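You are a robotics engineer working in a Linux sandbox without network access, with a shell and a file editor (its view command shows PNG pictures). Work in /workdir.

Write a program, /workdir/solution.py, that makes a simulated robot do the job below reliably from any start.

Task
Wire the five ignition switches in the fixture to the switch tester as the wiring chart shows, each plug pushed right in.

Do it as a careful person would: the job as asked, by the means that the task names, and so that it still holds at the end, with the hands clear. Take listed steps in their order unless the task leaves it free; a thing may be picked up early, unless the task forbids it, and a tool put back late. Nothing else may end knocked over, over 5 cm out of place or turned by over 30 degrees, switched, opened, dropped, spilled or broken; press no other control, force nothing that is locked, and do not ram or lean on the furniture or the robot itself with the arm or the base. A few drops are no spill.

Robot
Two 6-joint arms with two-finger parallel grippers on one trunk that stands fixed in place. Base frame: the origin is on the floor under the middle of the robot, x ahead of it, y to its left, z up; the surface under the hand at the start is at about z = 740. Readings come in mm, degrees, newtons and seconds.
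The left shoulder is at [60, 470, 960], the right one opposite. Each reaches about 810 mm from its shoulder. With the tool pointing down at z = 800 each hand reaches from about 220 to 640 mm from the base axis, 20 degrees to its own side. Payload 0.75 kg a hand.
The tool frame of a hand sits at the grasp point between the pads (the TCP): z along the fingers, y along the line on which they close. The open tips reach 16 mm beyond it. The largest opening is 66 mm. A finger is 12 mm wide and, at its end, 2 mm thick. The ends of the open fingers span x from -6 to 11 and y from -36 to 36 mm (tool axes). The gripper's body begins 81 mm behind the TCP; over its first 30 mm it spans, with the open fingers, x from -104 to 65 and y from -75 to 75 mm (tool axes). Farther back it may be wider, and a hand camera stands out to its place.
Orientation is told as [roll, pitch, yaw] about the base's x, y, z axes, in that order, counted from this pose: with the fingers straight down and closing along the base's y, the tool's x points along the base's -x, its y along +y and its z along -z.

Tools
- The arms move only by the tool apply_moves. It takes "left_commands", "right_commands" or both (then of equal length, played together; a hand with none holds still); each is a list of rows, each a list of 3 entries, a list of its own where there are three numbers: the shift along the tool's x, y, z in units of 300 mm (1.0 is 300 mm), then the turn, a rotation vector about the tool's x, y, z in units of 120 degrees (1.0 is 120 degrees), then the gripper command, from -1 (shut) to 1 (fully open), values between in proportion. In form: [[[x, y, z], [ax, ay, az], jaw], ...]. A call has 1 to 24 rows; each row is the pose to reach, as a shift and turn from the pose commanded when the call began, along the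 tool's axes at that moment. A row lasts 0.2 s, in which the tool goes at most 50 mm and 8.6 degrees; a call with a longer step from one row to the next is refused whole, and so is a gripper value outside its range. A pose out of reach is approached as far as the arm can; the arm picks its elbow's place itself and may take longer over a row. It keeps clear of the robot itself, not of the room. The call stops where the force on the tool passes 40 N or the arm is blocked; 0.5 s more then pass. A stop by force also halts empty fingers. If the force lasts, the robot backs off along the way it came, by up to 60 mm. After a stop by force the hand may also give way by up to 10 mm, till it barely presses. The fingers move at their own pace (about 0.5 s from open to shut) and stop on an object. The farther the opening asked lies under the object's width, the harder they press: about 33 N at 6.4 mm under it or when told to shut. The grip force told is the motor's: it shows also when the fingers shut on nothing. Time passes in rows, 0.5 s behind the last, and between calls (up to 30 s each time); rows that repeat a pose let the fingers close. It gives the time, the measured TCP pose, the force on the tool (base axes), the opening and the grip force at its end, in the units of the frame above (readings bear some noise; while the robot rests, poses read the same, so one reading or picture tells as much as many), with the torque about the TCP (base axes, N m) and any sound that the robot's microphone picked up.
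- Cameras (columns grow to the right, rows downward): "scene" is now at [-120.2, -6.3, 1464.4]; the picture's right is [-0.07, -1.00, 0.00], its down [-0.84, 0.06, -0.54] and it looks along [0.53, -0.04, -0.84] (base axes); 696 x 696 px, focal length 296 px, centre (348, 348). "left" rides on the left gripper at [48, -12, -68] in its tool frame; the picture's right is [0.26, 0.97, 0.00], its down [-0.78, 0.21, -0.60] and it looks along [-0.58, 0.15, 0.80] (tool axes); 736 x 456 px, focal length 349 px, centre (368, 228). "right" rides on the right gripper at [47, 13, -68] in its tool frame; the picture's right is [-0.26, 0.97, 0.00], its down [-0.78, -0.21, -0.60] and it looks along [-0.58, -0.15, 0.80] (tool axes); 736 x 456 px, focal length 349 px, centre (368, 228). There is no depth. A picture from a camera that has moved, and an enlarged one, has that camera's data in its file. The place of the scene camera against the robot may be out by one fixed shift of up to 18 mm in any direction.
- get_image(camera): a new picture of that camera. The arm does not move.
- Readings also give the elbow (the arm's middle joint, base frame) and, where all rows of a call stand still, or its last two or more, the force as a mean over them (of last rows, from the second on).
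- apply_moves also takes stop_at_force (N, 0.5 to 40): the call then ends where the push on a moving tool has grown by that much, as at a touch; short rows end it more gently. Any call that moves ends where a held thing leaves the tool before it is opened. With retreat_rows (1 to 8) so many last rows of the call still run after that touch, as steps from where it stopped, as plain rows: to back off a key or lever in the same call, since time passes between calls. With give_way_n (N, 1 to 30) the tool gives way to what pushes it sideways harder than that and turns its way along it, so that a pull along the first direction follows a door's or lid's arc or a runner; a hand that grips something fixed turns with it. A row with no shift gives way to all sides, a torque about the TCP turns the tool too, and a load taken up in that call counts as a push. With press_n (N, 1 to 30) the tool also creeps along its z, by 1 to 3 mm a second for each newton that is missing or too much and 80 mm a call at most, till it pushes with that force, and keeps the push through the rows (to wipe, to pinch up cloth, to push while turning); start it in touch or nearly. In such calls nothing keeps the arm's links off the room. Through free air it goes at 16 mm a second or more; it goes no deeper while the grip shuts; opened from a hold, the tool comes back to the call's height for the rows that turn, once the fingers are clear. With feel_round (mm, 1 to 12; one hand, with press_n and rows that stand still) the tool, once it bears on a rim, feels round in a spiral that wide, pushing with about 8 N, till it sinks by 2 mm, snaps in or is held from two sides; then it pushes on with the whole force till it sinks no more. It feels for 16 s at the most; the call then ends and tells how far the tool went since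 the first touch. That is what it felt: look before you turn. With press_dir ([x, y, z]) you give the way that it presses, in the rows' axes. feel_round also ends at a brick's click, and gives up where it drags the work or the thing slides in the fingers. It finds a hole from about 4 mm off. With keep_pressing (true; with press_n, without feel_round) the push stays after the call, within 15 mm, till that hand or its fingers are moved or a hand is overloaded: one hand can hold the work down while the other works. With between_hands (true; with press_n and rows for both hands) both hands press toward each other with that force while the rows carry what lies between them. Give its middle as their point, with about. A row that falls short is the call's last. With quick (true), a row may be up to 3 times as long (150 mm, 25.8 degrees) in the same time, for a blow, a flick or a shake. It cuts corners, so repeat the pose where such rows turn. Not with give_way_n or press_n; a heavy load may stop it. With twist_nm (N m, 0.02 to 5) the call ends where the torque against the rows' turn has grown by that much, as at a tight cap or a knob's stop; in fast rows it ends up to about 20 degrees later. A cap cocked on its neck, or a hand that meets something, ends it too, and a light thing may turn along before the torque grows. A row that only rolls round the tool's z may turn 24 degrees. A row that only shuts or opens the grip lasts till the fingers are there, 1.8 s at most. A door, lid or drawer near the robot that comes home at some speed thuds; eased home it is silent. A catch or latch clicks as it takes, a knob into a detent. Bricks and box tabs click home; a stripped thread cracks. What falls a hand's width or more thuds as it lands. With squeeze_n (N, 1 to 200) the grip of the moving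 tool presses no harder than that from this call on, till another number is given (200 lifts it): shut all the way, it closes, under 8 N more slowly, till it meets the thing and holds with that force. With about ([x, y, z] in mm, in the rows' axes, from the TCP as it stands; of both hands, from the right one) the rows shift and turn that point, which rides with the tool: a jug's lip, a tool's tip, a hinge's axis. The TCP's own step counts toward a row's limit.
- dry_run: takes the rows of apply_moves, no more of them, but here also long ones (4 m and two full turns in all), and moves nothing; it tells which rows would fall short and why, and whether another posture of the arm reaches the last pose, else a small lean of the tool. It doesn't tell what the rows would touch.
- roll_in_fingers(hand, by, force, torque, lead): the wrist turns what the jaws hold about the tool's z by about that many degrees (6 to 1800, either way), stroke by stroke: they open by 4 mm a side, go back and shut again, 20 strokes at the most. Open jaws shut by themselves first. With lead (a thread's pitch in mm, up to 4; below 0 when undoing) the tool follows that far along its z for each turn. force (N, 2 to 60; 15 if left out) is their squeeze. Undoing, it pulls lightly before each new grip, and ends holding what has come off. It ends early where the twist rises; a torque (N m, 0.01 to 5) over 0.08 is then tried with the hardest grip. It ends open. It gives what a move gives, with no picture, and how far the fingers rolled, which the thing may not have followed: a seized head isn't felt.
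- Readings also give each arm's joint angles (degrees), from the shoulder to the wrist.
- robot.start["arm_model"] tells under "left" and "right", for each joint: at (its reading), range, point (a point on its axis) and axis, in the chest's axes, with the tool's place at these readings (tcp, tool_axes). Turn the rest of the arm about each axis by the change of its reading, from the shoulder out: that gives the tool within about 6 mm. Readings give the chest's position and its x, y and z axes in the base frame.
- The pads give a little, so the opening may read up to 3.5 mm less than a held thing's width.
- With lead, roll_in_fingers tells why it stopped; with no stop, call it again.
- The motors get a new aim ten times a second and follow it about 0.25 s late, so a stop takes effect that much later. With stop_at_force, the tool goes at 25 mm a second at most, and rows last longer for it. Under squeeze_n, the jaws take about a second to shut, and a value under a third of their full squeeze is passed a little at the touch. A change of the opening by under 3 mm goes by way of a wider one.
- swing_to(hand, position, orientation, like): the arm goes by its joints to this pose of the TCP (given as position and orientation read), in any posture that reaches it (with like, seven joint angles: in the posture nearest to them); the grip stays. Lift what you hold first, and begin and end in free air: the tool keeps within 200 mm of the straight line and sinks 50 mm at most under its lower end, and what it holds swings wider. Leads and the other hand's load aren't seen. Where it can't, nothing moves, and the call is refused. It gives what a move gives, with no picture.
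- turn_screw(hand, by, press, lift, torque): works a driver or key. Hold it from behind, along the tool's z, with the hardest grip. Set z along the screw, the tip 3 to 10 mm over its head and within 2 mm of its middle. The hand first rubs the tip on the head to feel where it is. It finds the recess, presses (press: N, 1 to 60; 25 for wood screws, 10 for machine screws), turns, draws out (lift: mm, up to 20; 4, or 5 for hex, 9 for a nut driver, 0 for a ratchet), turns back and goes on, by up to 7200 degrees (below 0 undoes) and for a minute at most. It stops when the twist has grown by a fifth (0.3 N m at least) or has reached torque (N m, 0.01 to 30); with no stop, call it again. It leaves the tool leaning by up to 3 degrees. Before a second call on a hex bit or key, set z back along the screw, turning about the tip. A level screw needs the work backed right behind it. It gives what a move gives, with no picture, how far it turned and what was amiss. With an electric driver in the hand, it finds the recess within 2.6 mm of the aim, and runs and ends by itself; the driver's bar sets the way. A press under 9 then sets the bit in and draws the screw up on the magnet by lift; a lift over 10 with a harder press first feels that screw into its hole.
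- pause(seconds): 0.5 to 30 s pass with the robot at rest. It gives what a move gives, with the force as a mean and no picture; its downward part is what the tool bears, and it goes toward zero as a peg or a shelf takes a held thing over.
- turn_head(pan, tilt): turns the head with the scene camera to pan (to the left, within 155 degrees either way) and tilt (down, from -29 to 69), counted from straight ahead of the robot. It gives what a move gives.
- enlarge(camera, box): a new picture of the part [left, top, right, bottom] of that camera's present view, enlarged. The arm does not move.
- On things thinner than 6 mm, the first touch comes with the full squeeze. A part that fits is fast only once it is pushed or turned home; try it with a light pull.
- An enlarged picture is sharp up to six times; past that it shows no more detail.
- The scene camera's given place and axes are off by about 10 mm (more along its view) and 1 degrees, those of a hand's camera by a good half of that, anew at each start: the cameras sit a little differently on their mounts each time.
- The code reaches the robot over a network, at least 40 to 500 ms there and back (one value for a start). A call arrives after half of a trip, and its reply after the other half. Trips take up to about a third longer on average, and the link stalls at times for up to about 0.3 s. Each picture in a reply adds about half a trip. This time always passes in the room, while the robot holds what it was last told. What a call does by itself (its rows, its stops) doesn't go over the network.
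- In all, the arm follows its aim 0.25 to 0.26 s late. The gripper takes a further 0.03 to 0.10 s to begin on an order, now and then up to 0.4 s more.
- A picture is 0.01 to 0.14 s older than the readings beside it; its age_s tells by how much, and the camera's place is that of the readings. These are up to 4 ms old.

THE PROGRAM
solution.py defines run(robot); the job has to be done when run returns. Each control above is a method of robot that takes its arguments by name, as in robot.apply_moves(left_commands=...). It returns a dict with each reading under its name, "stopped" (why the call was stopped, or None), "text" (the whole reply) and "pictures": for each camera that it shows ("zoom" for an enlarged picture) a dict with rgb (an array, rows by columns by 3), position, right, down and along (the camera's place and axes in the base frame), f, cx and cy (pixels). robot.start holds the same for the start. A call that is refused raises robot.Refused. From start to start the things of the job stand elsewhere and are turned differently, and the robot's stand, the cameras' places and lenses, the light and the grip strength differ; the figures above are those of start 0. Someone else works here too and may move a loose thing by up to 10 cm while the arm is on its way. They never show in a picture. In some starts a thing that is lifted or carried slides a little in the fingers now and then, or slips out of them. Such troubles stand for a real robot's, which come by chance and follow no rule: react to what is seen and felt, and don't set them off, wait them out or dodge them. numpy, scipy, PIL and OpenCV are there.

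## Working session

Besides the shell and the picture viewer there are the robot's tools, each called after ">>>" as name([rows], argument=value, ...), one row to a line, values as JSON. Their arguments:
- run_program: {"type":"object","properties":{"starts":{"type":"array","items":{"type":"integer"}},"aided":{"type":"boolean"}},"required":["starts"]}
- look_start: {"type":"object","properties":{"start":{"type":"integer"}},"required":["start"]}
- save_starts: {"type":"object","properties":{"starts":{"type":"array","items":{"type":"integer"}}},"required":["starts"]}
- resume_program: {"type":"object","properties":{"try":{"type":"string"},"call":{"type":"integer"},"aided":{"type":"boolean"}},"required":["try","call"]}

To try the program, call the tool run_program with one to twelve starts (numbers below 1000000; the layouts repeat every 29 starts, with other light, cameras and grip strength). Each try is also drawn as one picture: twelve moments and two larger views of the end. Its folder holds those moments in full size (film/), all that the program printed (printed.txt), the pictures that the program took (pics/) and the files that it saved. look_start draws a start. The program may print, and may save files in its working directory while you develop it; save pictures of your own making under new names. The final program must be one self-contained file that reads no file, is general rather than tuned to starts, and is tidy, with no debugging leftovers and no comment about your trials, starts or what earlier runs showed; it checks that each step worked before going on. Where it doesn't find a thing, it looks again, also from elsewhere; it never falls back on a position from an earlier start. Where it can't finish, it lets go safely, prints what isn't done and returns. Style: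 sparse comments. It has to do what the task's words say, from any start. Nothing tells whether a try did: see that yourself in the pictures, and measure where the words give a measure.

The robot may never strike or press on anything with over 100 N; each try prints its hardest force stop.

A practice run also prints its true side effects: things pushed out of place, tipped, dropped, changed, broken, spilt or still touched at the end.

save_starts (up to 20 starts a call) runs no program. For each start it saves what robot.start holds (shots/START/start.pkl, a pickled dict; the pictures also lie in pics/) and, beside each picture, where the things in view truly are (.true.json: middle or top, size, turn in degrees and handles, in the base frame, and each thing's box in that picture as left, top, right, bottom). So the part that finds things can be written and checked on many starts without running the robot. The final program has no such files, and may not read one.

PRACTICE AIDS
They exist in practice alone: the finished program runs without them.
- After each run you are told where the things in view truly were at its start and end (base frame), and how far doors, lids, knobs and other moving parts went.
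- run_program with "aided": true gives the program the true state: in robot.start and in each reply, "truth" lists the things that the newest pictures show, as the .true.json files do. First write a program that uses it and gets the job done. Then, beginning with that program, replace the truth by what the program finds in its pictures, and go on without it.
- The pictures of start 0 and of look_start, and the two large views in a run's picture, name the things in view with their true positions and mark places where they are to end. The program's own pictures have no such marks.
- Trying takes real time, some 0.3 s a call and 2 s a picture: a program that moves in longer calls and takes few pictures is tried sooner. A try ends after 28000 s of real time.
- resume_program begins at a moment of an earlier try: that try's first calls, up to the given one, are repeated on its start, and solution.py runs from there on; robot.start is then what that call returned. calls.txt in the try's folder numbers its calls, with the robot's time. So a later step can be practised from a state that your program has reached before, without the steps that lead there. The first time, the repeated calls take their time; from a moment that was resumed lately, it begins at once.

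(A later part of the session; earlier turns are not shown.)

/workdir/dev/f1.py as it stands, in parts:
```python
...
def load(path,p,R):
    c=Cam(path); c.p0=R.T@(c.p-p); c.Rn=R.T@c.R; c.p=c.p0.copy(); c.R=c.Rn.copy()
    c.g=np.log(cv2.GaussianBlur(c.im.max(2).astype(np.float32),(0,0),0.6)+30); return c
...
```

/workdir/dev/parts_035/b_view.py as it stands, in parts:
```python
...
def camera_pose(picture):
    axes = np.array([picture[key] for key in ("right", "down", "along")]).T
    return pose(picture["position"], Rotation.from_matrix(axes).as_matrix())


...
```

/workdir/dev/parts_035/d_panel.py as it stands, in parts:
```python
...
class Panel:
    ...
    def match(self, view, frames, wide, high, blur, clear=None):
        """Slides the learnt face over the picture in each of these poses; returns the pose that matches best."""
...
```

View /workdir/view/end035.png

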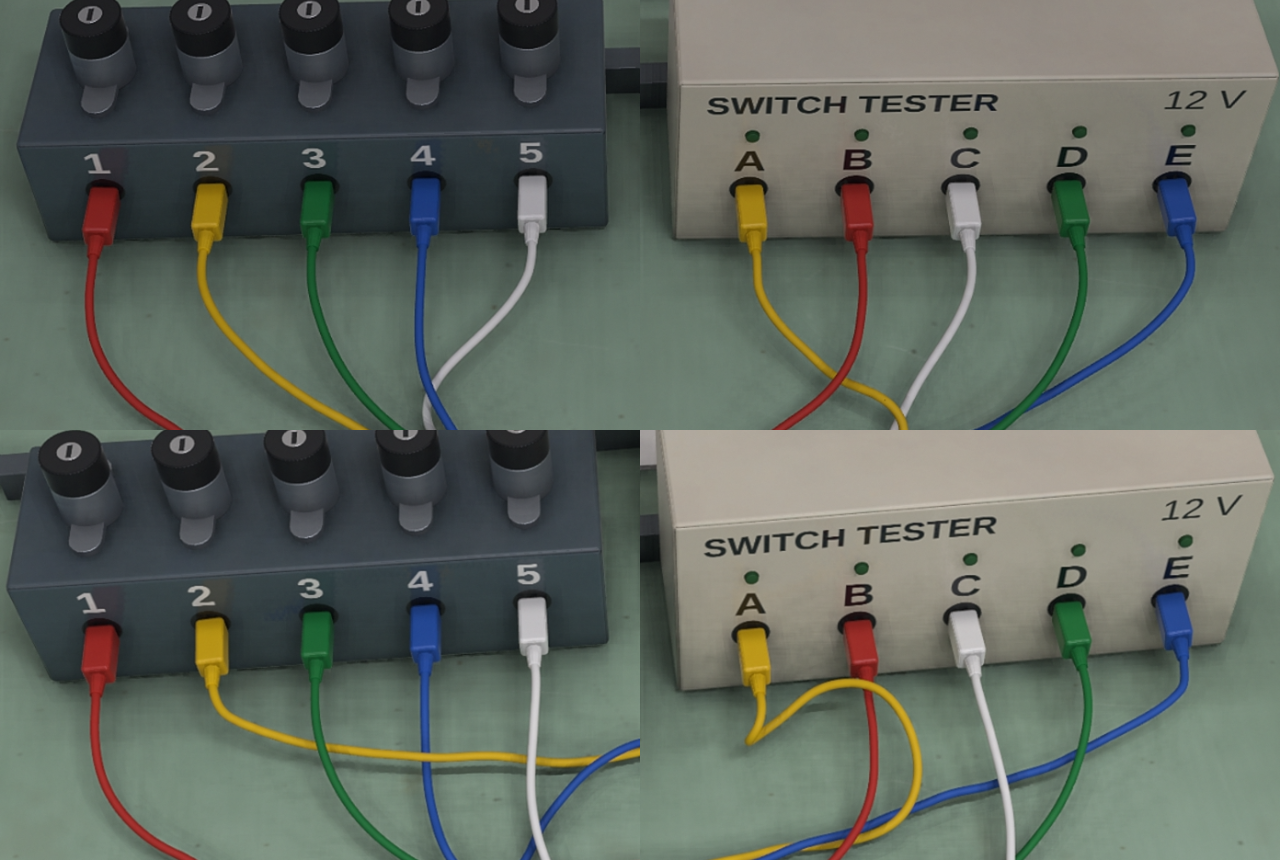

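>>> run_program(starts=[3026,3027,3028,3029,3030,3031,3032,3033,3034])

```text
start 3026: the program ran to its end; ended at 602 s after 382 calls; force stops 0; side effects: none; picture: runs/036_start3026/film.png
truly, at the start (base frame, mm): red lead middle [361.0, -58.0, 743.0]; red plug middle [394.0, 212.0, 746.0], turned -114.0 degrees; red plug middle [327.0, -328.0, 746.0], turned -38.0 degrees; yellow lead middle [468.0, 41.0, 743.0]; yellow plug middle [470.0, 313.0, 746.0], turned 89.0 degrees; yellow plug middle [457.0, -230.0, 746.0], turned 120.0 degrees; green lead middle [298.0, 27.0, 743.0]; green plug middle [301.0, 299.0, 747.0], turned -92.0 degrees; green plug middle [295.0, -244.0, 746.0], turned -93.0 degrees; blue lead middle [456.0, 192.0, 744.0]; blue plug middle [521.0, 446.0, 746.0], turned 1.0 degrees; blue plug middle [423.0, -62.0, 746.0], turned -153.0 degrees; white lead middle [323.0, 113.0, 743.0]; white plug middle [281.0, 381.0, 746.0], turned 100.0 degrees; white plug middle [364.0, -156.0, 746.0], turned -84.0 degrees; switch fixture middle [576.0, 221.0, 797.0], turned -89.0 degrees
truly, at the end (base frame, mm): red lead middle [418.0, 128.0, 755.0]; red plug middle [515.0, 320.0, 780.0], turned 78.0 degrees; red plug middle [530.0, -30.0, 780.0], turned -92.0 degrees; yellow lead middle [444.0, 77.0, 764.0]; yellow plug middle [516.0, 269.0, 780.0], turned 89.0 degrees; yellow plug middle [531.0, 20.0, 780.0], turned -90.0 degrees; green lead middle [411.0, 46.0, 759.0]; green plug middle [517.0, 220.0, 779.0], turned -1.0 degrees; green plug middle [530.0, -130.0, 780.0], turned 159.0 degrees; blue lead middle [457.0, 39.0, 763.0]; blue plug middle [519.0, 170.0, 780.0], turned 54.0 degrees; blue plug middle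 [530.0, -179.0, 780.0], turned 86.0 degrees; white lead middle [405.0, 61.0, 756.0]; white plug middle [520.0, 120.0, 780.0], turned -32.0 degrees; white plug middle [530.0, -80.0, 780.0], turned 118.0 degrees; dial hub middle [383.0, -450.0, 745.0], turned -90.0 degrees
All five switches are wired as the chart shows.

start 3027: the program ran to its end; ended at 607 s after 487 calls; force stops 0; side effects: none; picture: runs/036_start3027/film.png
truly, at the start (base frame, mm): red lead middle [358.0, -113.0, 743.0]; red plug middle [333.0, 157.0, 746.0], turned -66.0 degrees; red plug middle [387.0, -383.0, 746.0], turned -27.0 degrees; yellow lead middle [445.0, -107.0, 743.0]; yellow plug middle [437.0, 165.0, 746.0], turned -13.0 degrees; yellow plug middle [457.0, -378.0, 746.0], turned 125.0 degrees; green lead middle [332.0, -181.0, 744.0]; green plug middle [368.0, 87.0, 747.0], turned -102.0 degrees; green plug middle [310.0, -451.0, 746.0], turned 87.0 degrees; blue lead middle [454.0, 23.0, 743.0]; blue plug middle [434.0, 294.0, 746.0], turned 86.0 degrees; blue plug middle [467.0, -249.0, 746.0], turned 97.0 degrees; white lead middle [289.0, -31.0, 743.0]; white plug middle [301.0, 241.0, 746.0], turned -146.0 degrees; white plug middle [278.0, -302.0, 746.0], turned -52.0 degrees; switch fixture middle [515.0, 148.0, 797.0], turned -86.0 degrees
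truly, at the end (base frame, mm): red lead middle [365.0, 37.0, 756.0]; red plug middle [449.0, 243.0, 780.0], turned -86.0 degrees; red plug middle [481.0, -130.0, 780.0], turned 158.0 degrees; yellow lead middle [358.0, 11.0, 764.0]; yellow plug middle [453.0, 193.0, 780.0], turned -85.0 degrees; yellow plug middle [480.0, -80.0, 780.0], turned -180.0 degrees; green lead middle [368.0, -44.0, 759.0]; green plug middle [456.0, 143.0, 780.0], turned 30.0 degrees; green plug middle [481.0, -230.0, 780.0], turned 83.0 degrees; blue lead middle [383.0, -75.0, 758.0]; blue plug middle [460.0, 93.0, 780.0], turned 62.0 degrees; blue plug middle [481.0, -280.0, 780.0], turned -90.0 degrees; white lead middle [352.0, -34.0, 758.0]; white plug middle [464.0, 44.0, 780.0], turned 17.0 degrees; white plug middle [481.0, -180.0, 780.0], turned 99.0 degrees; dial hub middle [333.0, -550.0, 745.0], turned -90.0 degrees
Trying again: the green plug lies badly in the fingers.
Pushing again: the green plug at the tester is not right in.
Pushing again: the green plug at the tester is not right in.
Pushing again: the green plug at the tester is not right in.
Pushing again: the green plug at the tester is not right in.
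Pushing again: the green plug at the tester is not right in.
All five switches are wired as the chart shows.

start 3028: the program ran to its end; ended at 589 s after 369 calls; force stops 0; side effects: none; picture: runs/036_start3028/film.png
truly, at the start (base frame, mm): red lead middle [403.0, -129.0, 743.0]; red plug middle [438.0, 139.0, 748.0], turned 165.0 degrees; red plug middle [396.0, -401.0, 746.0], turned 19.0 degrees; yellow lead middle [432.0, -43.0, 743.0]; yellow plug middle [415.0, 228.0, 746.0], turned -62.0 degrees; yellow plug middle [448.0, -314.0, 746.0], turned -125.0 degrees; green lead middle [266.0, -92.0, 743.0]; green plug middle [252.0, 180.0, 746.0], turned -142.0 degrees; green plug middle [279.0, -363.0, 746.0], turned -67.0 degrees; blue lead middle [380.0, 62.0, 744.0]; blue plug middle [415.0, 332.0, 746.0], turned 14.0 degrees; blue plug middle [350.0, -207.0, 747.0], turned -95.0 degrees; white lead middle [345.0, -64.0, 744.0]; white plug middle [304.0, 199.0, 746.0], turned -175.0 degrees; white plug middle [420.0, -325.0, 747.0], turned -76.0 degrees; switch fixture middle [505.0, 143.0, 797.0], turned -85.0 degrees
truly, at the end (base frame, mm): red lead middle [362.0, 29.0, 758.0]; red plug middle [438.0, 237.0, 780.0], turned -84.0 degrees; red plug middle [481.0, -130.0, 780.0], turned 122.0 degrees; yellow lead middle [370.0, -2.0, 755.0]; yellow plug middle [442.0, 187.0, 780.0], turned 90.0 degrees; yellow plug middle [480.0, -80.0, 780.0], turned 117.0 degrees; green lead middle [356.0, -53.0, 762.0]; green plug middle [447.0, 138.0, 780.0], turned 25.0 degrees; green plug middle [481.0, -230.0, 780.0], turned 94.0 degrees; blue lead middle [360.0, -101.0, 757.0]; blue plug middle [451.0, 88.0, 780.0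], turned 66.0 degrees; blue plug middle [480.0, -280.0, 779.0], turned 108.0 degrees; white lead middle [345.0, -40.0, 756.0]; white plug middle [455.0, 38.0, 780.0], turned 47.0 degrees; white plug middle [481.0, -180.0, 780.0], turned 178.0 degrees; dial hub middle [333.0, -550.0, 745.0], turned -90.0 degrees
All five switches are wired as the chart shows.

start 3029: the program ran to its end; ended at 500 s after 379 calls; force stops 0; side effects: none; picture: runs/036_start3029/film.png
truly, at the start (base frame, mm): red lead middle [399.0, 8.0, 744.0]; red plug middle [341.0, 273.0, 746.0], turned 98.0 degrees; red plug middle [457.0, -257.0, 746.0], turned -27.0 degrees; yellow lead middle [376.0, -129.0, 744.0]; yellow plug middle [433.0, 136.0, 746.0], turned -151.0 degrees; yellow plug middle [298.0, -389.0, 746.0], turned -25.0 degrees; green lead middle [344.0, -83.0, 743.0]; green plug middle [347.0, 187.0, 749.0], turned 7.0 degrees; green plug middle [340.0, -352.0, 746.0], turned -174.0 degrees; blue lead middle [376.0, 10.0, 744.0]; blue plug middle [400.0, 277.0, 746.0], turned -24.0 degrees; blue plug middle [372.0, -256.0, 747.0], turned -87.0 degrees; white lead middle [256.0, 3.0, 743.0]; white plug middle [226.0, 273.0, 746.0], turned -137.0 degrees; white plug middle [287.0, -267.0, 746.0], turned -43.0 degrees; switch fixture middle [527.0, 116.0, 797.0], turned -95.0 degrees
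truly, at the end (base frame, mm): red lead middle [373.0, 43.0, 755.0]; red plug middle [477.0, 220.0, 779.0], turned 66.0 degrees; red plug middle [481.0, -130.0, 780.0], turned -152.0 degrees; yellow lead middle [356.0, 26.0, 761.0]; yellow plug middle [473.0, 170.0, 780.0], turned -119.0 degrees; yellow plug middle [480.0, -80.0, 780.0], turned 180.0 degrees; green lead middle [363.0, -55.0, 759.0]; green plug middle [469.0, 120.0, 780.0], turned 40.0 degrees; green plug middle [480.0, -230.0, 780.0], turned 101.0 degrees; blue lead middle [364.0, -104.0, 755.0]; blue plug middle [464.0, 71.0, 779.0], turned -18.0 degrees; blue plug middle [480.0, -280.0, 780.0], turned 99.0 degrees; white lead middle [337.0, -75.0, 756.0]; white plug middle [460.0, 21.0, 779.0], turned -10.0 degrees; white plug middle [480.0, -180.0, 779.0], turned -168.0 degrees; dial hub middle [333.0, -550.0, 745.0], turned -90.0 degrees
All five switches are wired as the chart shows.

start 3030: the program ran to its end; ended at 489 s after 368 calls; force stops 0; side effects: none; picture: runs/036_start3030/film.png
truly, at the start (base frame, mm): red lead middle [373.0, -88.0, 744.0]; red plug middle [352.0, 182.0, 746.0], turned -148.0 degrees; red plug middle [393.0, -359.0, 746.0], turned -40.0 degrees; yellow lead middle [353.0, -48.0, 744.0]; yellow plug middle [423.0, 211.0, 746.0], turned -46.0 degrees; yellow plug middle [322.0, -308.0, 746.0], turned -158.0 degrees; green lead middle [251.0, -172.0, 743.0]; green plug middle [230.0, 99.0, 746.0], turned -141.0 degrees; green plug middle [271.0, -443.0, 746.0], turned -65.0 degrees; blue lead middle [366.0, 36.0, 744.0]; blue plug middle [399.0, 302.0, 746.0], turned -106.0 degrees; blue plug middle [366.0, -228.0, 746.0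], turned -144.0 degrees; white lead middle [293.0, 61.0, 743.0]; white plug middle [308.0, 332.0, 746.0], turned -147.0 degrees; white plug middle [278.0, -210.0, 746.0], turned -52.0 degrees; switch fixture middle [527.0, 148.0, 797.0], turned -90.0 degrees
truly, at the end (base frame, mm): red lead middle [377.0, 44.0, 760.0]; red plug middle [470.0, 248.0, 780.0], turned 88.0 degrees; red plug middle [480.0, -130.0, 780.0], turned 147.0 degrees; yellow lead middle [349.0, 54.0, 754.0]; yellow plug middle [470.0, 198.0, 779.0], turned -90.0 degrees; yellow plug middle [480.0, -80.0, 780.0], turned 164.0 degrees; green lead middle [371.0, -40.0, 763.0]; green plug middle [470.0, 148.0, 780.0], turned 7.0 degrees; green plug middle [480.0, -230.0, 780.0], turned 154.0 degrees; blue lead middle [378.0, -78.0, 758.0]; blue plug middle [469.0, 98.0, 780.0], turned 20.0 degrees; blue plug middle [480.0, -280.0, 780.0], turned -91.0 degrees; white lead middle [345.0, -57.0, 756.0]; white plug middle [469.0, 48.0, 780.0], turned 46.0 degrees; white plug middle [480.0, -180.0, 780.0], turned 97.0 degrees; dial hub middle [333.0, -550.0, 745.0], turned -90.0 degrees
All five switches are wired as the chart shows.

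start 3031: the program ran to its end; ended at 499 s after 354 calls; force stops 0; side effects: none; picture: runs/036_start3031/film.png
truly, at the start (base frame, mm): red lead middle [361.0, -149.0, 744.0]; red plug middle [292.0, 111.0, 746.0], turned -58.0 degrees; red plug middle [403.0, -415.0, 746.0], turned -62.0 degrees; yellow lead middle [475.0, -54.0, 743.0]; yellow plug middle [480.0, 217.0, 746.0], turned -73.0 degrees; yellow plug middle [470.0, -326.0, 746.0], turned -166.0 degrees; green lead middle [344.0, -8.0, 743.0]; green plug middle [393.0, 253.0, 746.0], turned -153.0 degrees; green plug middle [304.0, -274.0, 746.0], turned 102.0 degrees; blue lead middle [502.0, 29.0, 743.0]; blue plug middle [499.0, 301.0, 746.0], turned -61.0 degrees; blue plug middle [505.0, -242.0, 746.0], turned -103.0 degrees; white lead middle [398.0, -54.0, 744.0]; white plug middle [346.0, 209.0, 746.0], turned -90.0 degrees; white plug middle [415.0, -322.0, 746.0], turned -83.0 degrees; switch tester middle [588.0, -180.0, 797.0], turned -90.0 degrees
truly, at the end (base frame, mm): red lead middle [428.0, 45.0, 764.0]; red plug middle [530.0, 240.0, 779.0], turned 73.0 degrees; red plug middle [530.0, -130.0, 779.0], turned 157.0 degrees; yellow lead middle [419.0, 16.0, 758.0]; yellow plug middle [530.0, 190.0, 780.0], turned 66.0 degrees; yellow plug middle [530.0, -80.0, 780.0], turned 102.0 degrees; green lead middle [425.0, -38.0, 764.0]; green plug middle [530.0, 140.0, 780.0], turned 45.0 degrees; green plug middle [530.0, -230.0, 780.0], turned 72.0 degrees; blue lead middle [434.0, -78.0, 757.0]; blue plug middle [530.0, 90.0, 780.0], turned 18.0 degrees; blue plug middle [530.0, -280.0, 780.0], turned -90.0 degrees; white lead middle [399.0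, -68.0, 756.0]; white plug middle [530.0, 40.0, 780.0], turned -85.0 degrees; white plug middle [530.0, -180.0, 780.0], turned 100.0 degrees; dial hub middle [383.0, -550.0, 745.0], turned -90.0 degrees
All five switches are wired as the chart shows.

start 3032: the program ran to its end; ended at 587 s after 410 calls; force stops 0; side effects: none; picture: runs/036_start3032/film.png
truly, at the start (base frame, mm): red lead middle [442.0, -74.0, 744.0]; red plug middle [413.0, 195.0, 746.0], turned -10.0 degrees; red plug middle [472.0, -343.0, 746.0], turned -56.0 degrees; yellow lead middle [405.0, -106.0, 744.0]; yellow plug middle [463.0, 159.0, 746.0], turned -71.0 degrees; yellow plug middle [360.0, -373.0, 746.0], turned 153.0 degrees; green lead middle [343.0, 106.0, 744.0]; green plug middle [380.0, 376.0, 746.0], turned -107.0 degrees; green plug middle [311.0, -163.0, 746.0], turned 170.0 degrees; blue lead middle [459.0, 89.0, 743.0]; blue plug middle [507.0, 355.0, 746.0], turned -67.0 degrees; blue plug middle [414.0, -178.0, 746.0], turned -121.0 degrees; white lead middle [352.0, -26.0, 743.0]; white plug middle [315.0, 237.0, 746.0], turned -73.0 degrees; white plug middle [395.0, -291.0, 746.0], turned -89.0 degrees; switch fixture middle [571.0, 167.0, 797.0], turned -85.0 degrees
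truly, at the end (base frame, mm): red lead middle [413.0, 66.0, 758.0]; red plug middle [504.0, 261.0, 780.0], turned -84.0 degrees; red plug middle [531.0, -80.0, 780.0], turned -147.0 degrees; yellow lead middle [404.0, 44.0, 761.0]; yellow plug middle [509.0, 211.0, 780.0], turned -84.0 degrees; yellow plug middle [531.0, -30.0, 780.0], turned -92.0 degrees; green lead middle [406.0, -12.0, 762.0]; green plug middle [513.0, 161.0, 780.0], turned 17.0 degrees; green plug middle [531.0, -180.0, 780.0], turned 121.0 degrees; blue lead middle [415.0, -46.0, 756.0]; blue plug middle [518.0, 112.0, 780.0], turned 63.0 degrees; blue plug middle [531.0, -230.0, 780.0], turned -177.0 degrees; white lead middle [397.0, -39.0, 760.0]; white plug middle [523.0, 62.0, 780.0], turned 61.0 degrees; white plug middle [531.0, -130.0, 780.0], turned 109.0 degrees; dial hub middle [383.0, -500.0, 745.0], turned -90.0 degrees
Pushing again: the blue plug at the fixture is not right in.
All five switches are wired as the chart shows.

start 3033: the program ran to its end; ended at 480 s after 390 calls; force stops 0; side effects: none; picture: runs/036_start3033/film.png
truly, at the start (base frame, mm): red lead middle [379.0, -150.0, 743.0]; red plug middle [328.0, 93.0, 746.0], turned -39.0 degrees; red plug middle [382.0, -391.0, 746.0], turned -59.0 degrees; yellow lead middle [430.0, -49.0, 743.0]; yellow plug middle [402.0, 221.0, 746.0], turned 120.0 degrees; yellow plug middle [443.0, -321.0, 746.0], turned 21.0 degrees; green lead middle [265.0, -107.0, 744.0]; green plug middle [227.0, 162.0, 746.0], turned -6.0 degrees; green plug middle [307.0, -374.0, 746.0], turned 140.0 degrees; blue lead middle [382.0, 18.0, 744.0]; blue plug middle [363.0, 282.0, 746.0], turned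 18.0 degrees; blue plug middle [307.0, -234.0, 746.0], turned -119.0 degrees; white lead middle [287.0, -19.0, 743.0]; white plug middle [278.0, 253.0, 746.0], turned 89.0 degrees; white plug middle [273.0, -289.0, 746.0], turned 59.0 degrees; switch tester middle [538.0, -180.0, 797.0], turned -90.0 degrees
truly, at the end (base frame, mm): red lead middle [370.0, 25.0, 762.0]; red plug middle [455.0, 228.0, 780.0], turned 95.0 degrees; red plug middle [480.0, -130.0, 780.0], turned 156.0 degrees; yellow lead middle [359.0, 6.0, 754.0]; yellow plug middle [458.0, 179.0, 780.0], turned 6.0 degrees; yellow plug middle [481.0, -80.0, 780.0], turned 139.0 degrees; green lead middle [361.0, -54.0, 760.0]; green plug middle [462.0, 129.0, 780.0], turned 89.0 degrees; green plug middle [481.0, -230.0, 780.0], turned 141.0 degrees; blue lead middle [369.0, -91.0, 755.0]; blue plug middle [466.0, 79.0, 780.0], turned 39.0 degrees; blue plug middle [481.0, -280.0, 780.0], turned 96.0 degrees; white lead middle [342.0, -71.0, 756.0]; white plug middle [469.0, 29.0, 779.0], turned 8.0 degrees; white plug middle [481.0, -180.0, 780.0], turned 168.0 degrees; dial hub middle [333.0, -550.0, 745.0], turned -90.0 degrees
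All five switches are wired as the chart shows.

start 3034: the program ran to its end; ended at 502 s after 369 calls; force stops 0; side effects: none; picture: runs/036_start3034/film.png
truly, at the start (base frame, mm): red lead middle [410.0, 32.0, 743.0]; red plug middle [379.0, 300.0, 746.0], turned 142.0 degrees; red plug middle [416.0, -239.0, 746.0], turned 93.0 degrees; yellow lead middle [371.0, -37.0, 743.0]; yellow plug middle [415.0, 231.0, 746.0], turned -84.0 degrees; yellow plug middle [327.0, -305.0, 746.0], turned 144.0 degrees; green lead middle [278.0, 55.0, 743.0]; green plug middle [280.0, 327.0, 746.0], turned -145.0 degrees; green plug middle [276.0, -217.0, 746.0], turned -70.0 degrees; blue lead middle [451.0, 128.0, 743.0]; blue plug middle [391.0, 393.0, 746.0], turned 105.0 degrees; blue plug middle [510.0, -137.0, 746.0], turned 124.0 degrees; white lead middle [342.0, 109.0, 743.0]; white plug middle [351.0, 381.0, 746.0], turned -164.0 degrees; white plug middle [333.0, -163.0, 746.0], turned -29.0 degrees; switch fixture middle [546.0, 244.0, 797.0], turned -90.0 degrees
truly, at the end (base frame, mm): red lead middle [413.0, 152.0, 755.0]; red plug middle [491.0, 345.0, 780.0], turned 89.0 degrees; red plug middle [530.0, -30.0, 780.0], turned -94.0 degrees; yellow lead middle [398.0, 119.0, 756.0]; yellow plug middle [490.0, 295.0, 779.0], turned 82.0 degrees; yellow plug middle [530.0, 20.0, 780.0], turned -91.0 degrees; green lead middle [407.0, 56.0, 762.0]; green plug middle [489.0, 245.0, 779.0], turned 74.0 degrees; green plug middle [530.0, -130.0, 780.0], turned 157.0 degrees; blue lead middle [419.0, 23.0, 757.0]; blue plug middle [489.0, 195.0, 779.0], turned -21.0 degrees; blue plug middle [531.0, -180.0, 780.0],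 turned -90.0 degrees; white lead middle [380.0, 26.0, 755.0]; white plug middle [488.0, 145.0, 779.0], turned 3.0 degrees; white plug middle [530.0, -80.0, 780.0], turned 147.0 degrees; dial hub middle [383.0, -450.0, 745.0], turned -90.0 degrees
All five switches are wired as the chart shows.
```

```bash
cd /workdir; grep -n "def plug_depth" -A32 dev/parts/d_panel.py; python3 - <<'EOF'
import glob,cv2,json,numpy as np
ims=[]
for f in sorted(glob.glob('runs/036_start3027/pics/*_zoom.json')):
    c=json.load(open(f))
    if c['position'][2]<1300: continue
    im=cv2.imread(f[:-4]+'png'); d=np.array([493,-180,780.])-c['position']; z=d@c['along']
    u,v=c['cx']+c['f']*(d@c['right'])/z,c['cy']+c['f']*(d@c['down'])/z
    if abs(u/im.shape[1]-.5)<.12 and abs(v/im.shape[0]-.5)<.12 and c['f']/z*150>0.45*im.shape[0]:
        h=im.shape[0]; o=cv2.resize(im[int(.43*h):int(.64*h),int(.43*h):int(.92*h)],(490,210),interpolation=cv2.INTER_CUBIC)
        cv2.putText(o,f.split('/')[-1][:3],(4,200),0,0.7,(0,0,255),2); ims.append(o)
ims=ims[-12:]
cv2.imwrite('view/g3027.png',np.vstack([np.hstack(ims[i:i+3]) for i in range(0,12,3)]))
EOF
```

```text
172:    def plug_depth(self, view, index, colour):
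173-        """How far a plug of that colour is short of home in a socket; None if it isn't in it."""
174-        seat, pin = self.seat(index), 17 * X
175-        frames = [seat @ pose(pin, turn(yaw * Z) @ turn(roll * X)) @ pose(-pin)
176-                  for yaw in (0, -4, 4, -8, 8) for roll in range(-45, 45, 15)]
177-        score, start = search_plug(view, colour, frames, np.arange(-10, 1.1)[:, None] * seat[:3, 0])
178-        if score < 0.55:
179-            return None
180-        fits = [fit_plug(view, colour, start, start, [3, 0.2, 0.1, 10, 3, 3], (1.0, 0.6, 0.4), pin)
181-                for start in [start @ pose(rotation=turn(roll * X)) for roll in (0, -30, 30)]]
182-        seen, found = max(fits, key=lambda fit: fit[1])
183-        note(f'  depth {colour} {score:.2f} {found:.0f}', place(inv(seat) @ seen, pin) - pin, Rotation.from_matrix(seat[:3, :3].T @ seen[:3, :3]).as_euler('xyz', degrees=True))
184-        return (pin - place(inv(seat) @ seen, pin))[0] if found > 25 else None
185-
186-
187-def glyph_shape(ink):
188-    rows, columns = np.nonzero(ink)
189-    ink = ink[rows.min():rows.max() + 1, columns.min():columns.max() + 1].astype(np.float32)
190-    shape = cv2.GaussianBlur(cv2.resize(ink, (20, 24), interpolation=cv2.INTER_AREA), (0, 0), 1.0).ravel()
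191-    return unit(shape - shape.mean())
192-
193-
194-def read_chart(view, fixture, tester):
195-    """For each colour, its socket on the fixture and on the tester; None if the chart can't be read."""
196-    bars = {}
197-    for colour in COLOURS:
198-        if colour == "white":
199-            continue
200-        parts, count = ndimage.label(ndimage.binary_closing(view.likeness(colour) > 0.5, iterations=2))
201-        for box, index in zip(ndimage.find_objects(parts), range(1, count + 1)):
202-            pixels = np.argwhere(parts[box] == index)[:, ::-1] + [box[1].start, box[0].start]
203-            length = np.ptp(pixels[:, 0])
204-            if length < 100 or not 0.02 < len(pixels) / length ** 2 < 0.1:
```

View /workdir/view/g3027.png

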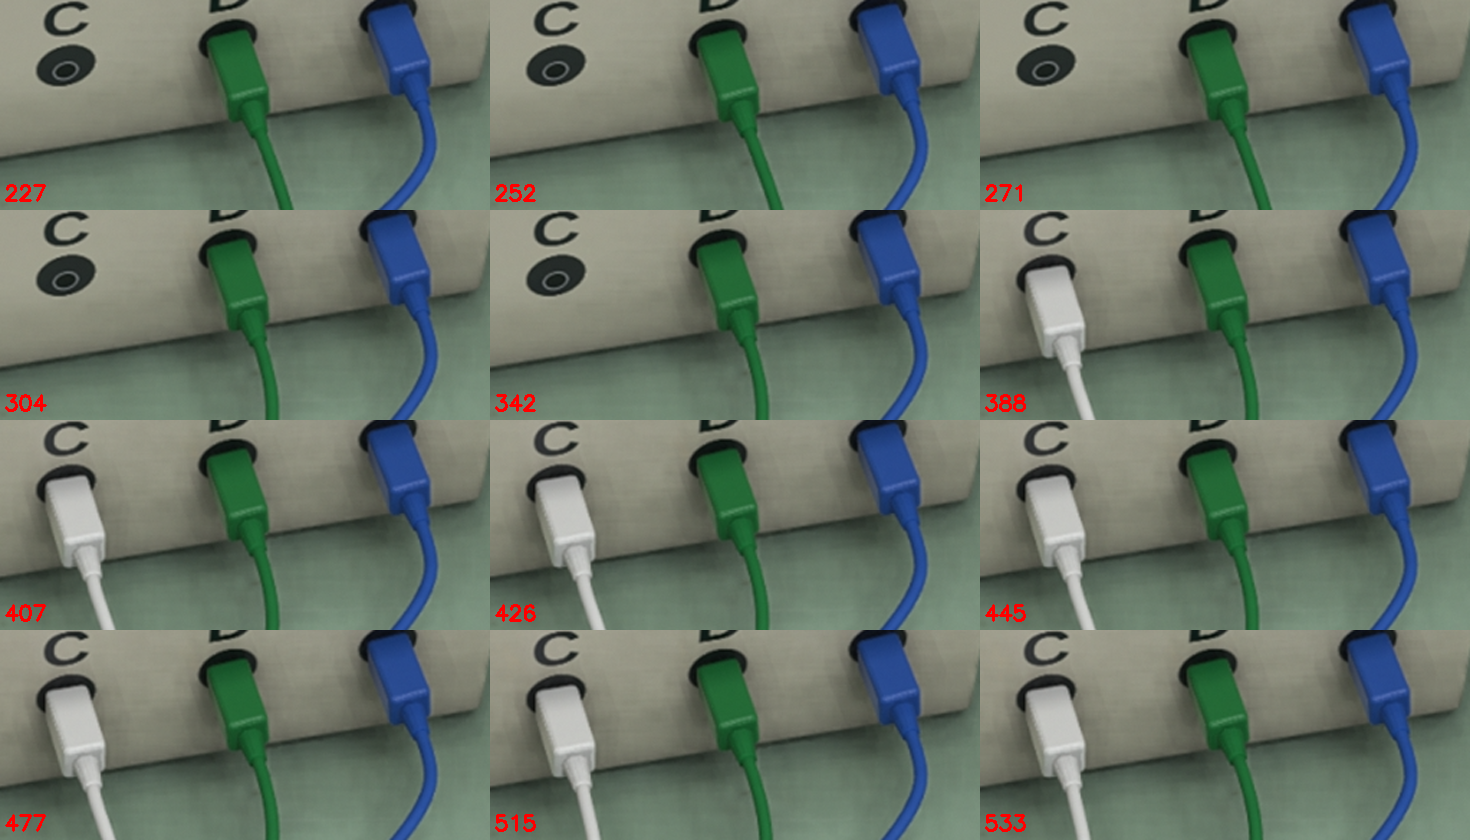

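```bash
cd /workdir && python3 - <<'EOF'
import glob,re,numpy as np,collections
logs=sorted(glob.glob('runs/0[23]*/log.txt')); print(len(logs),logs[0])
alld=collections.defaultdict(list); ev=[]
for f in logs:
    if f<'runs/023': continue
    L=open(f).read().splitlines(); side=1; cur={}; nf=0; last=None
    for i,l in enumerate(L):
        m=re.match(r'\[(\d+)\]\s+face (\d+) (\d+)',l)
        if m: side=int(int(m[3])>400)
        m=re.match(r'\[\d+\]\s+depth (\w+) \S+ \d+ \[\s*(\S+)',l)
        if m: cur[m[1],side]=-float(m[2]); alld[m[1],side].append(-float(m[2]))
        m=re.match(r"\[\d+\] PRESS \[\('(\w+)', (\d)\)",l)
        if m:
            j=i+1
            while j<len(L) and ' face ' not in L[j]: j+=1
            txt=' '.join(L[i:j]); k=j; sd=0; after=None
            for l2 in L[j:j+16]:
                m2=re.match(r'\[(\d+)\]\s+face (\d+) (\d+)',l2)
                if m2: sd=int(int(m2[3])>400)
                m2=re.match(r'\[\d+\]\s+depth (\w+) \S+ \d+ \[\s*(\S+)',l2)
                if m2 and m2[1]==m[1] and sd==int(m[2]) and after is None: after=-float(m2[2])
            ev.append((cur.get((m[1],int(m[2])),9),after,'snap' in txt,m[1][0]+m[2],f[5:].split('/')[0].replace('_start','/')))
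for k,v in sorted(alld.items()): v=np.array(v); print(k,len(v),np.percentile(v,[1,50,90,99]).round(1), 'n in .8-1.1',((v>.8)&(v<=1.1)).sum(),'1.1-1.6',((v>1.1)&(v<=1.6)).sum(),'>1.6',(v>1.6).sum())
print(*sorted(ev,key=lambda e:e[0]),sep='; ')
EOF
```

```text
60 runs/020_start59/log.txt
('blue', 0) 437 [-0.7 -0.1  0.4  0.6] n in .8-1.1 0 1.1-1.6 1 >1.6 1
('blue', 1) 367 [-0.   0.3  0.6  1.1] n in .8-1.1 0 1.1-1.6 0 >1.6 4
('green', 0) 181 [-0.1  0.3  0.6  0.8] n in .8-1.1 1 1.1-1.6 0 >1.6 0
('green', 1) 195 [0.2 0.6 0.7 0.9] n in .8-1.1 2 1.1-1.6 1 >1.6 0
('red', 0) 383 [-0.5  0.   0.4  0.5] n in .8-1.1 0 1.1-1.6 0 >1.6 0
('red', 1) 488 [-0.4  0.2  0.5  0.8] n in .8-1.1 4 1.1-1.6 1 >1.6 0
('white', 0) 258 [-0.6 -0.2  0.3  0.4] n in .8-1.1 0 1.1-1.6 0 >1.6 0
('white', 1) 251 [-0.2  0.1  0.3  0.6] n in .8-1.1 1 1.1-1.6 0 >1.6 0
('yellow', 0) 446 [-0.6 -0.1  0.3  0.8] n in .8-1.1 3 1.1-1.6 0 >1.6 1
('yellow', 1) 548 [-0.3  0.2  0.5  0.9] n in .8-1.1 3 1.1-1.6 1 >1.6 4
(0.8, 0.5, False, 'r1', '029/2036'); (0.8, 0.3, False, 'y1', '029/269'); (0.8, 0.3, False, 'r1', '029/269'); (0.8, 0.4, False, 'g1', '030/291'); (0.8, 0.5, False, 'g0', '030/304'); (0.8, 0.1, False, 'b1', '033/1110'); (0.8, 0.2, False, 'y0', '034/1181'); (0.9, 0.2, False, 'y1', '028/2014'); (0.9, -0.2, False, 'y0', '028/2051'); (0.9, 0.2, False, 'r1', '029/2029'); (0.9, -0.3, False, 'y0', '029/2051'); (0.9, 0.3, False, 'y1', '030/291'); (0.9, -0.2, False, 'r1', '033/1110'); (0.9, 0.5, False, 'r1', '034/1139'); (0.9, 0.2, False, 'r1', '034/1147'); (0.9, 0.6, False, 'g1', '034/1168'); (0.9, 0.3, False, 'y1', '034/1181'); (1.0, 0.4, False, 'w1', '028/2014'); (1.0, 0.3, False, 'g0', '028/2051'); (1.1, 0.2, False, 'g1', '029/137'); (1.1, -0.2, False, 'y0', '029/2038'); (1.2, 0.2, False, 'r1', '028/2014'); (1.2, 0.5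, False, 'g1', '029/2043'); (1.3, 0.1, False, 'y1', '030/294'); (1.3, -0.4, False, 'b0', '034/1147'); (1.8, 0.3, False, 'b1', '034/1139'); (1.9, 0.4, False, 'y1', '029/269'); (2.0, 0.3, False, 'y1', '029/240'); (2.1, 0.3, False, 'y1', '029/2038'); (2.2, 0.2, False, 'b0', '034/1139'); (2.5, -0.3, False, 'y0', '023/108'); (5.2, 0.1, False, 'b1', '034/1147')
```

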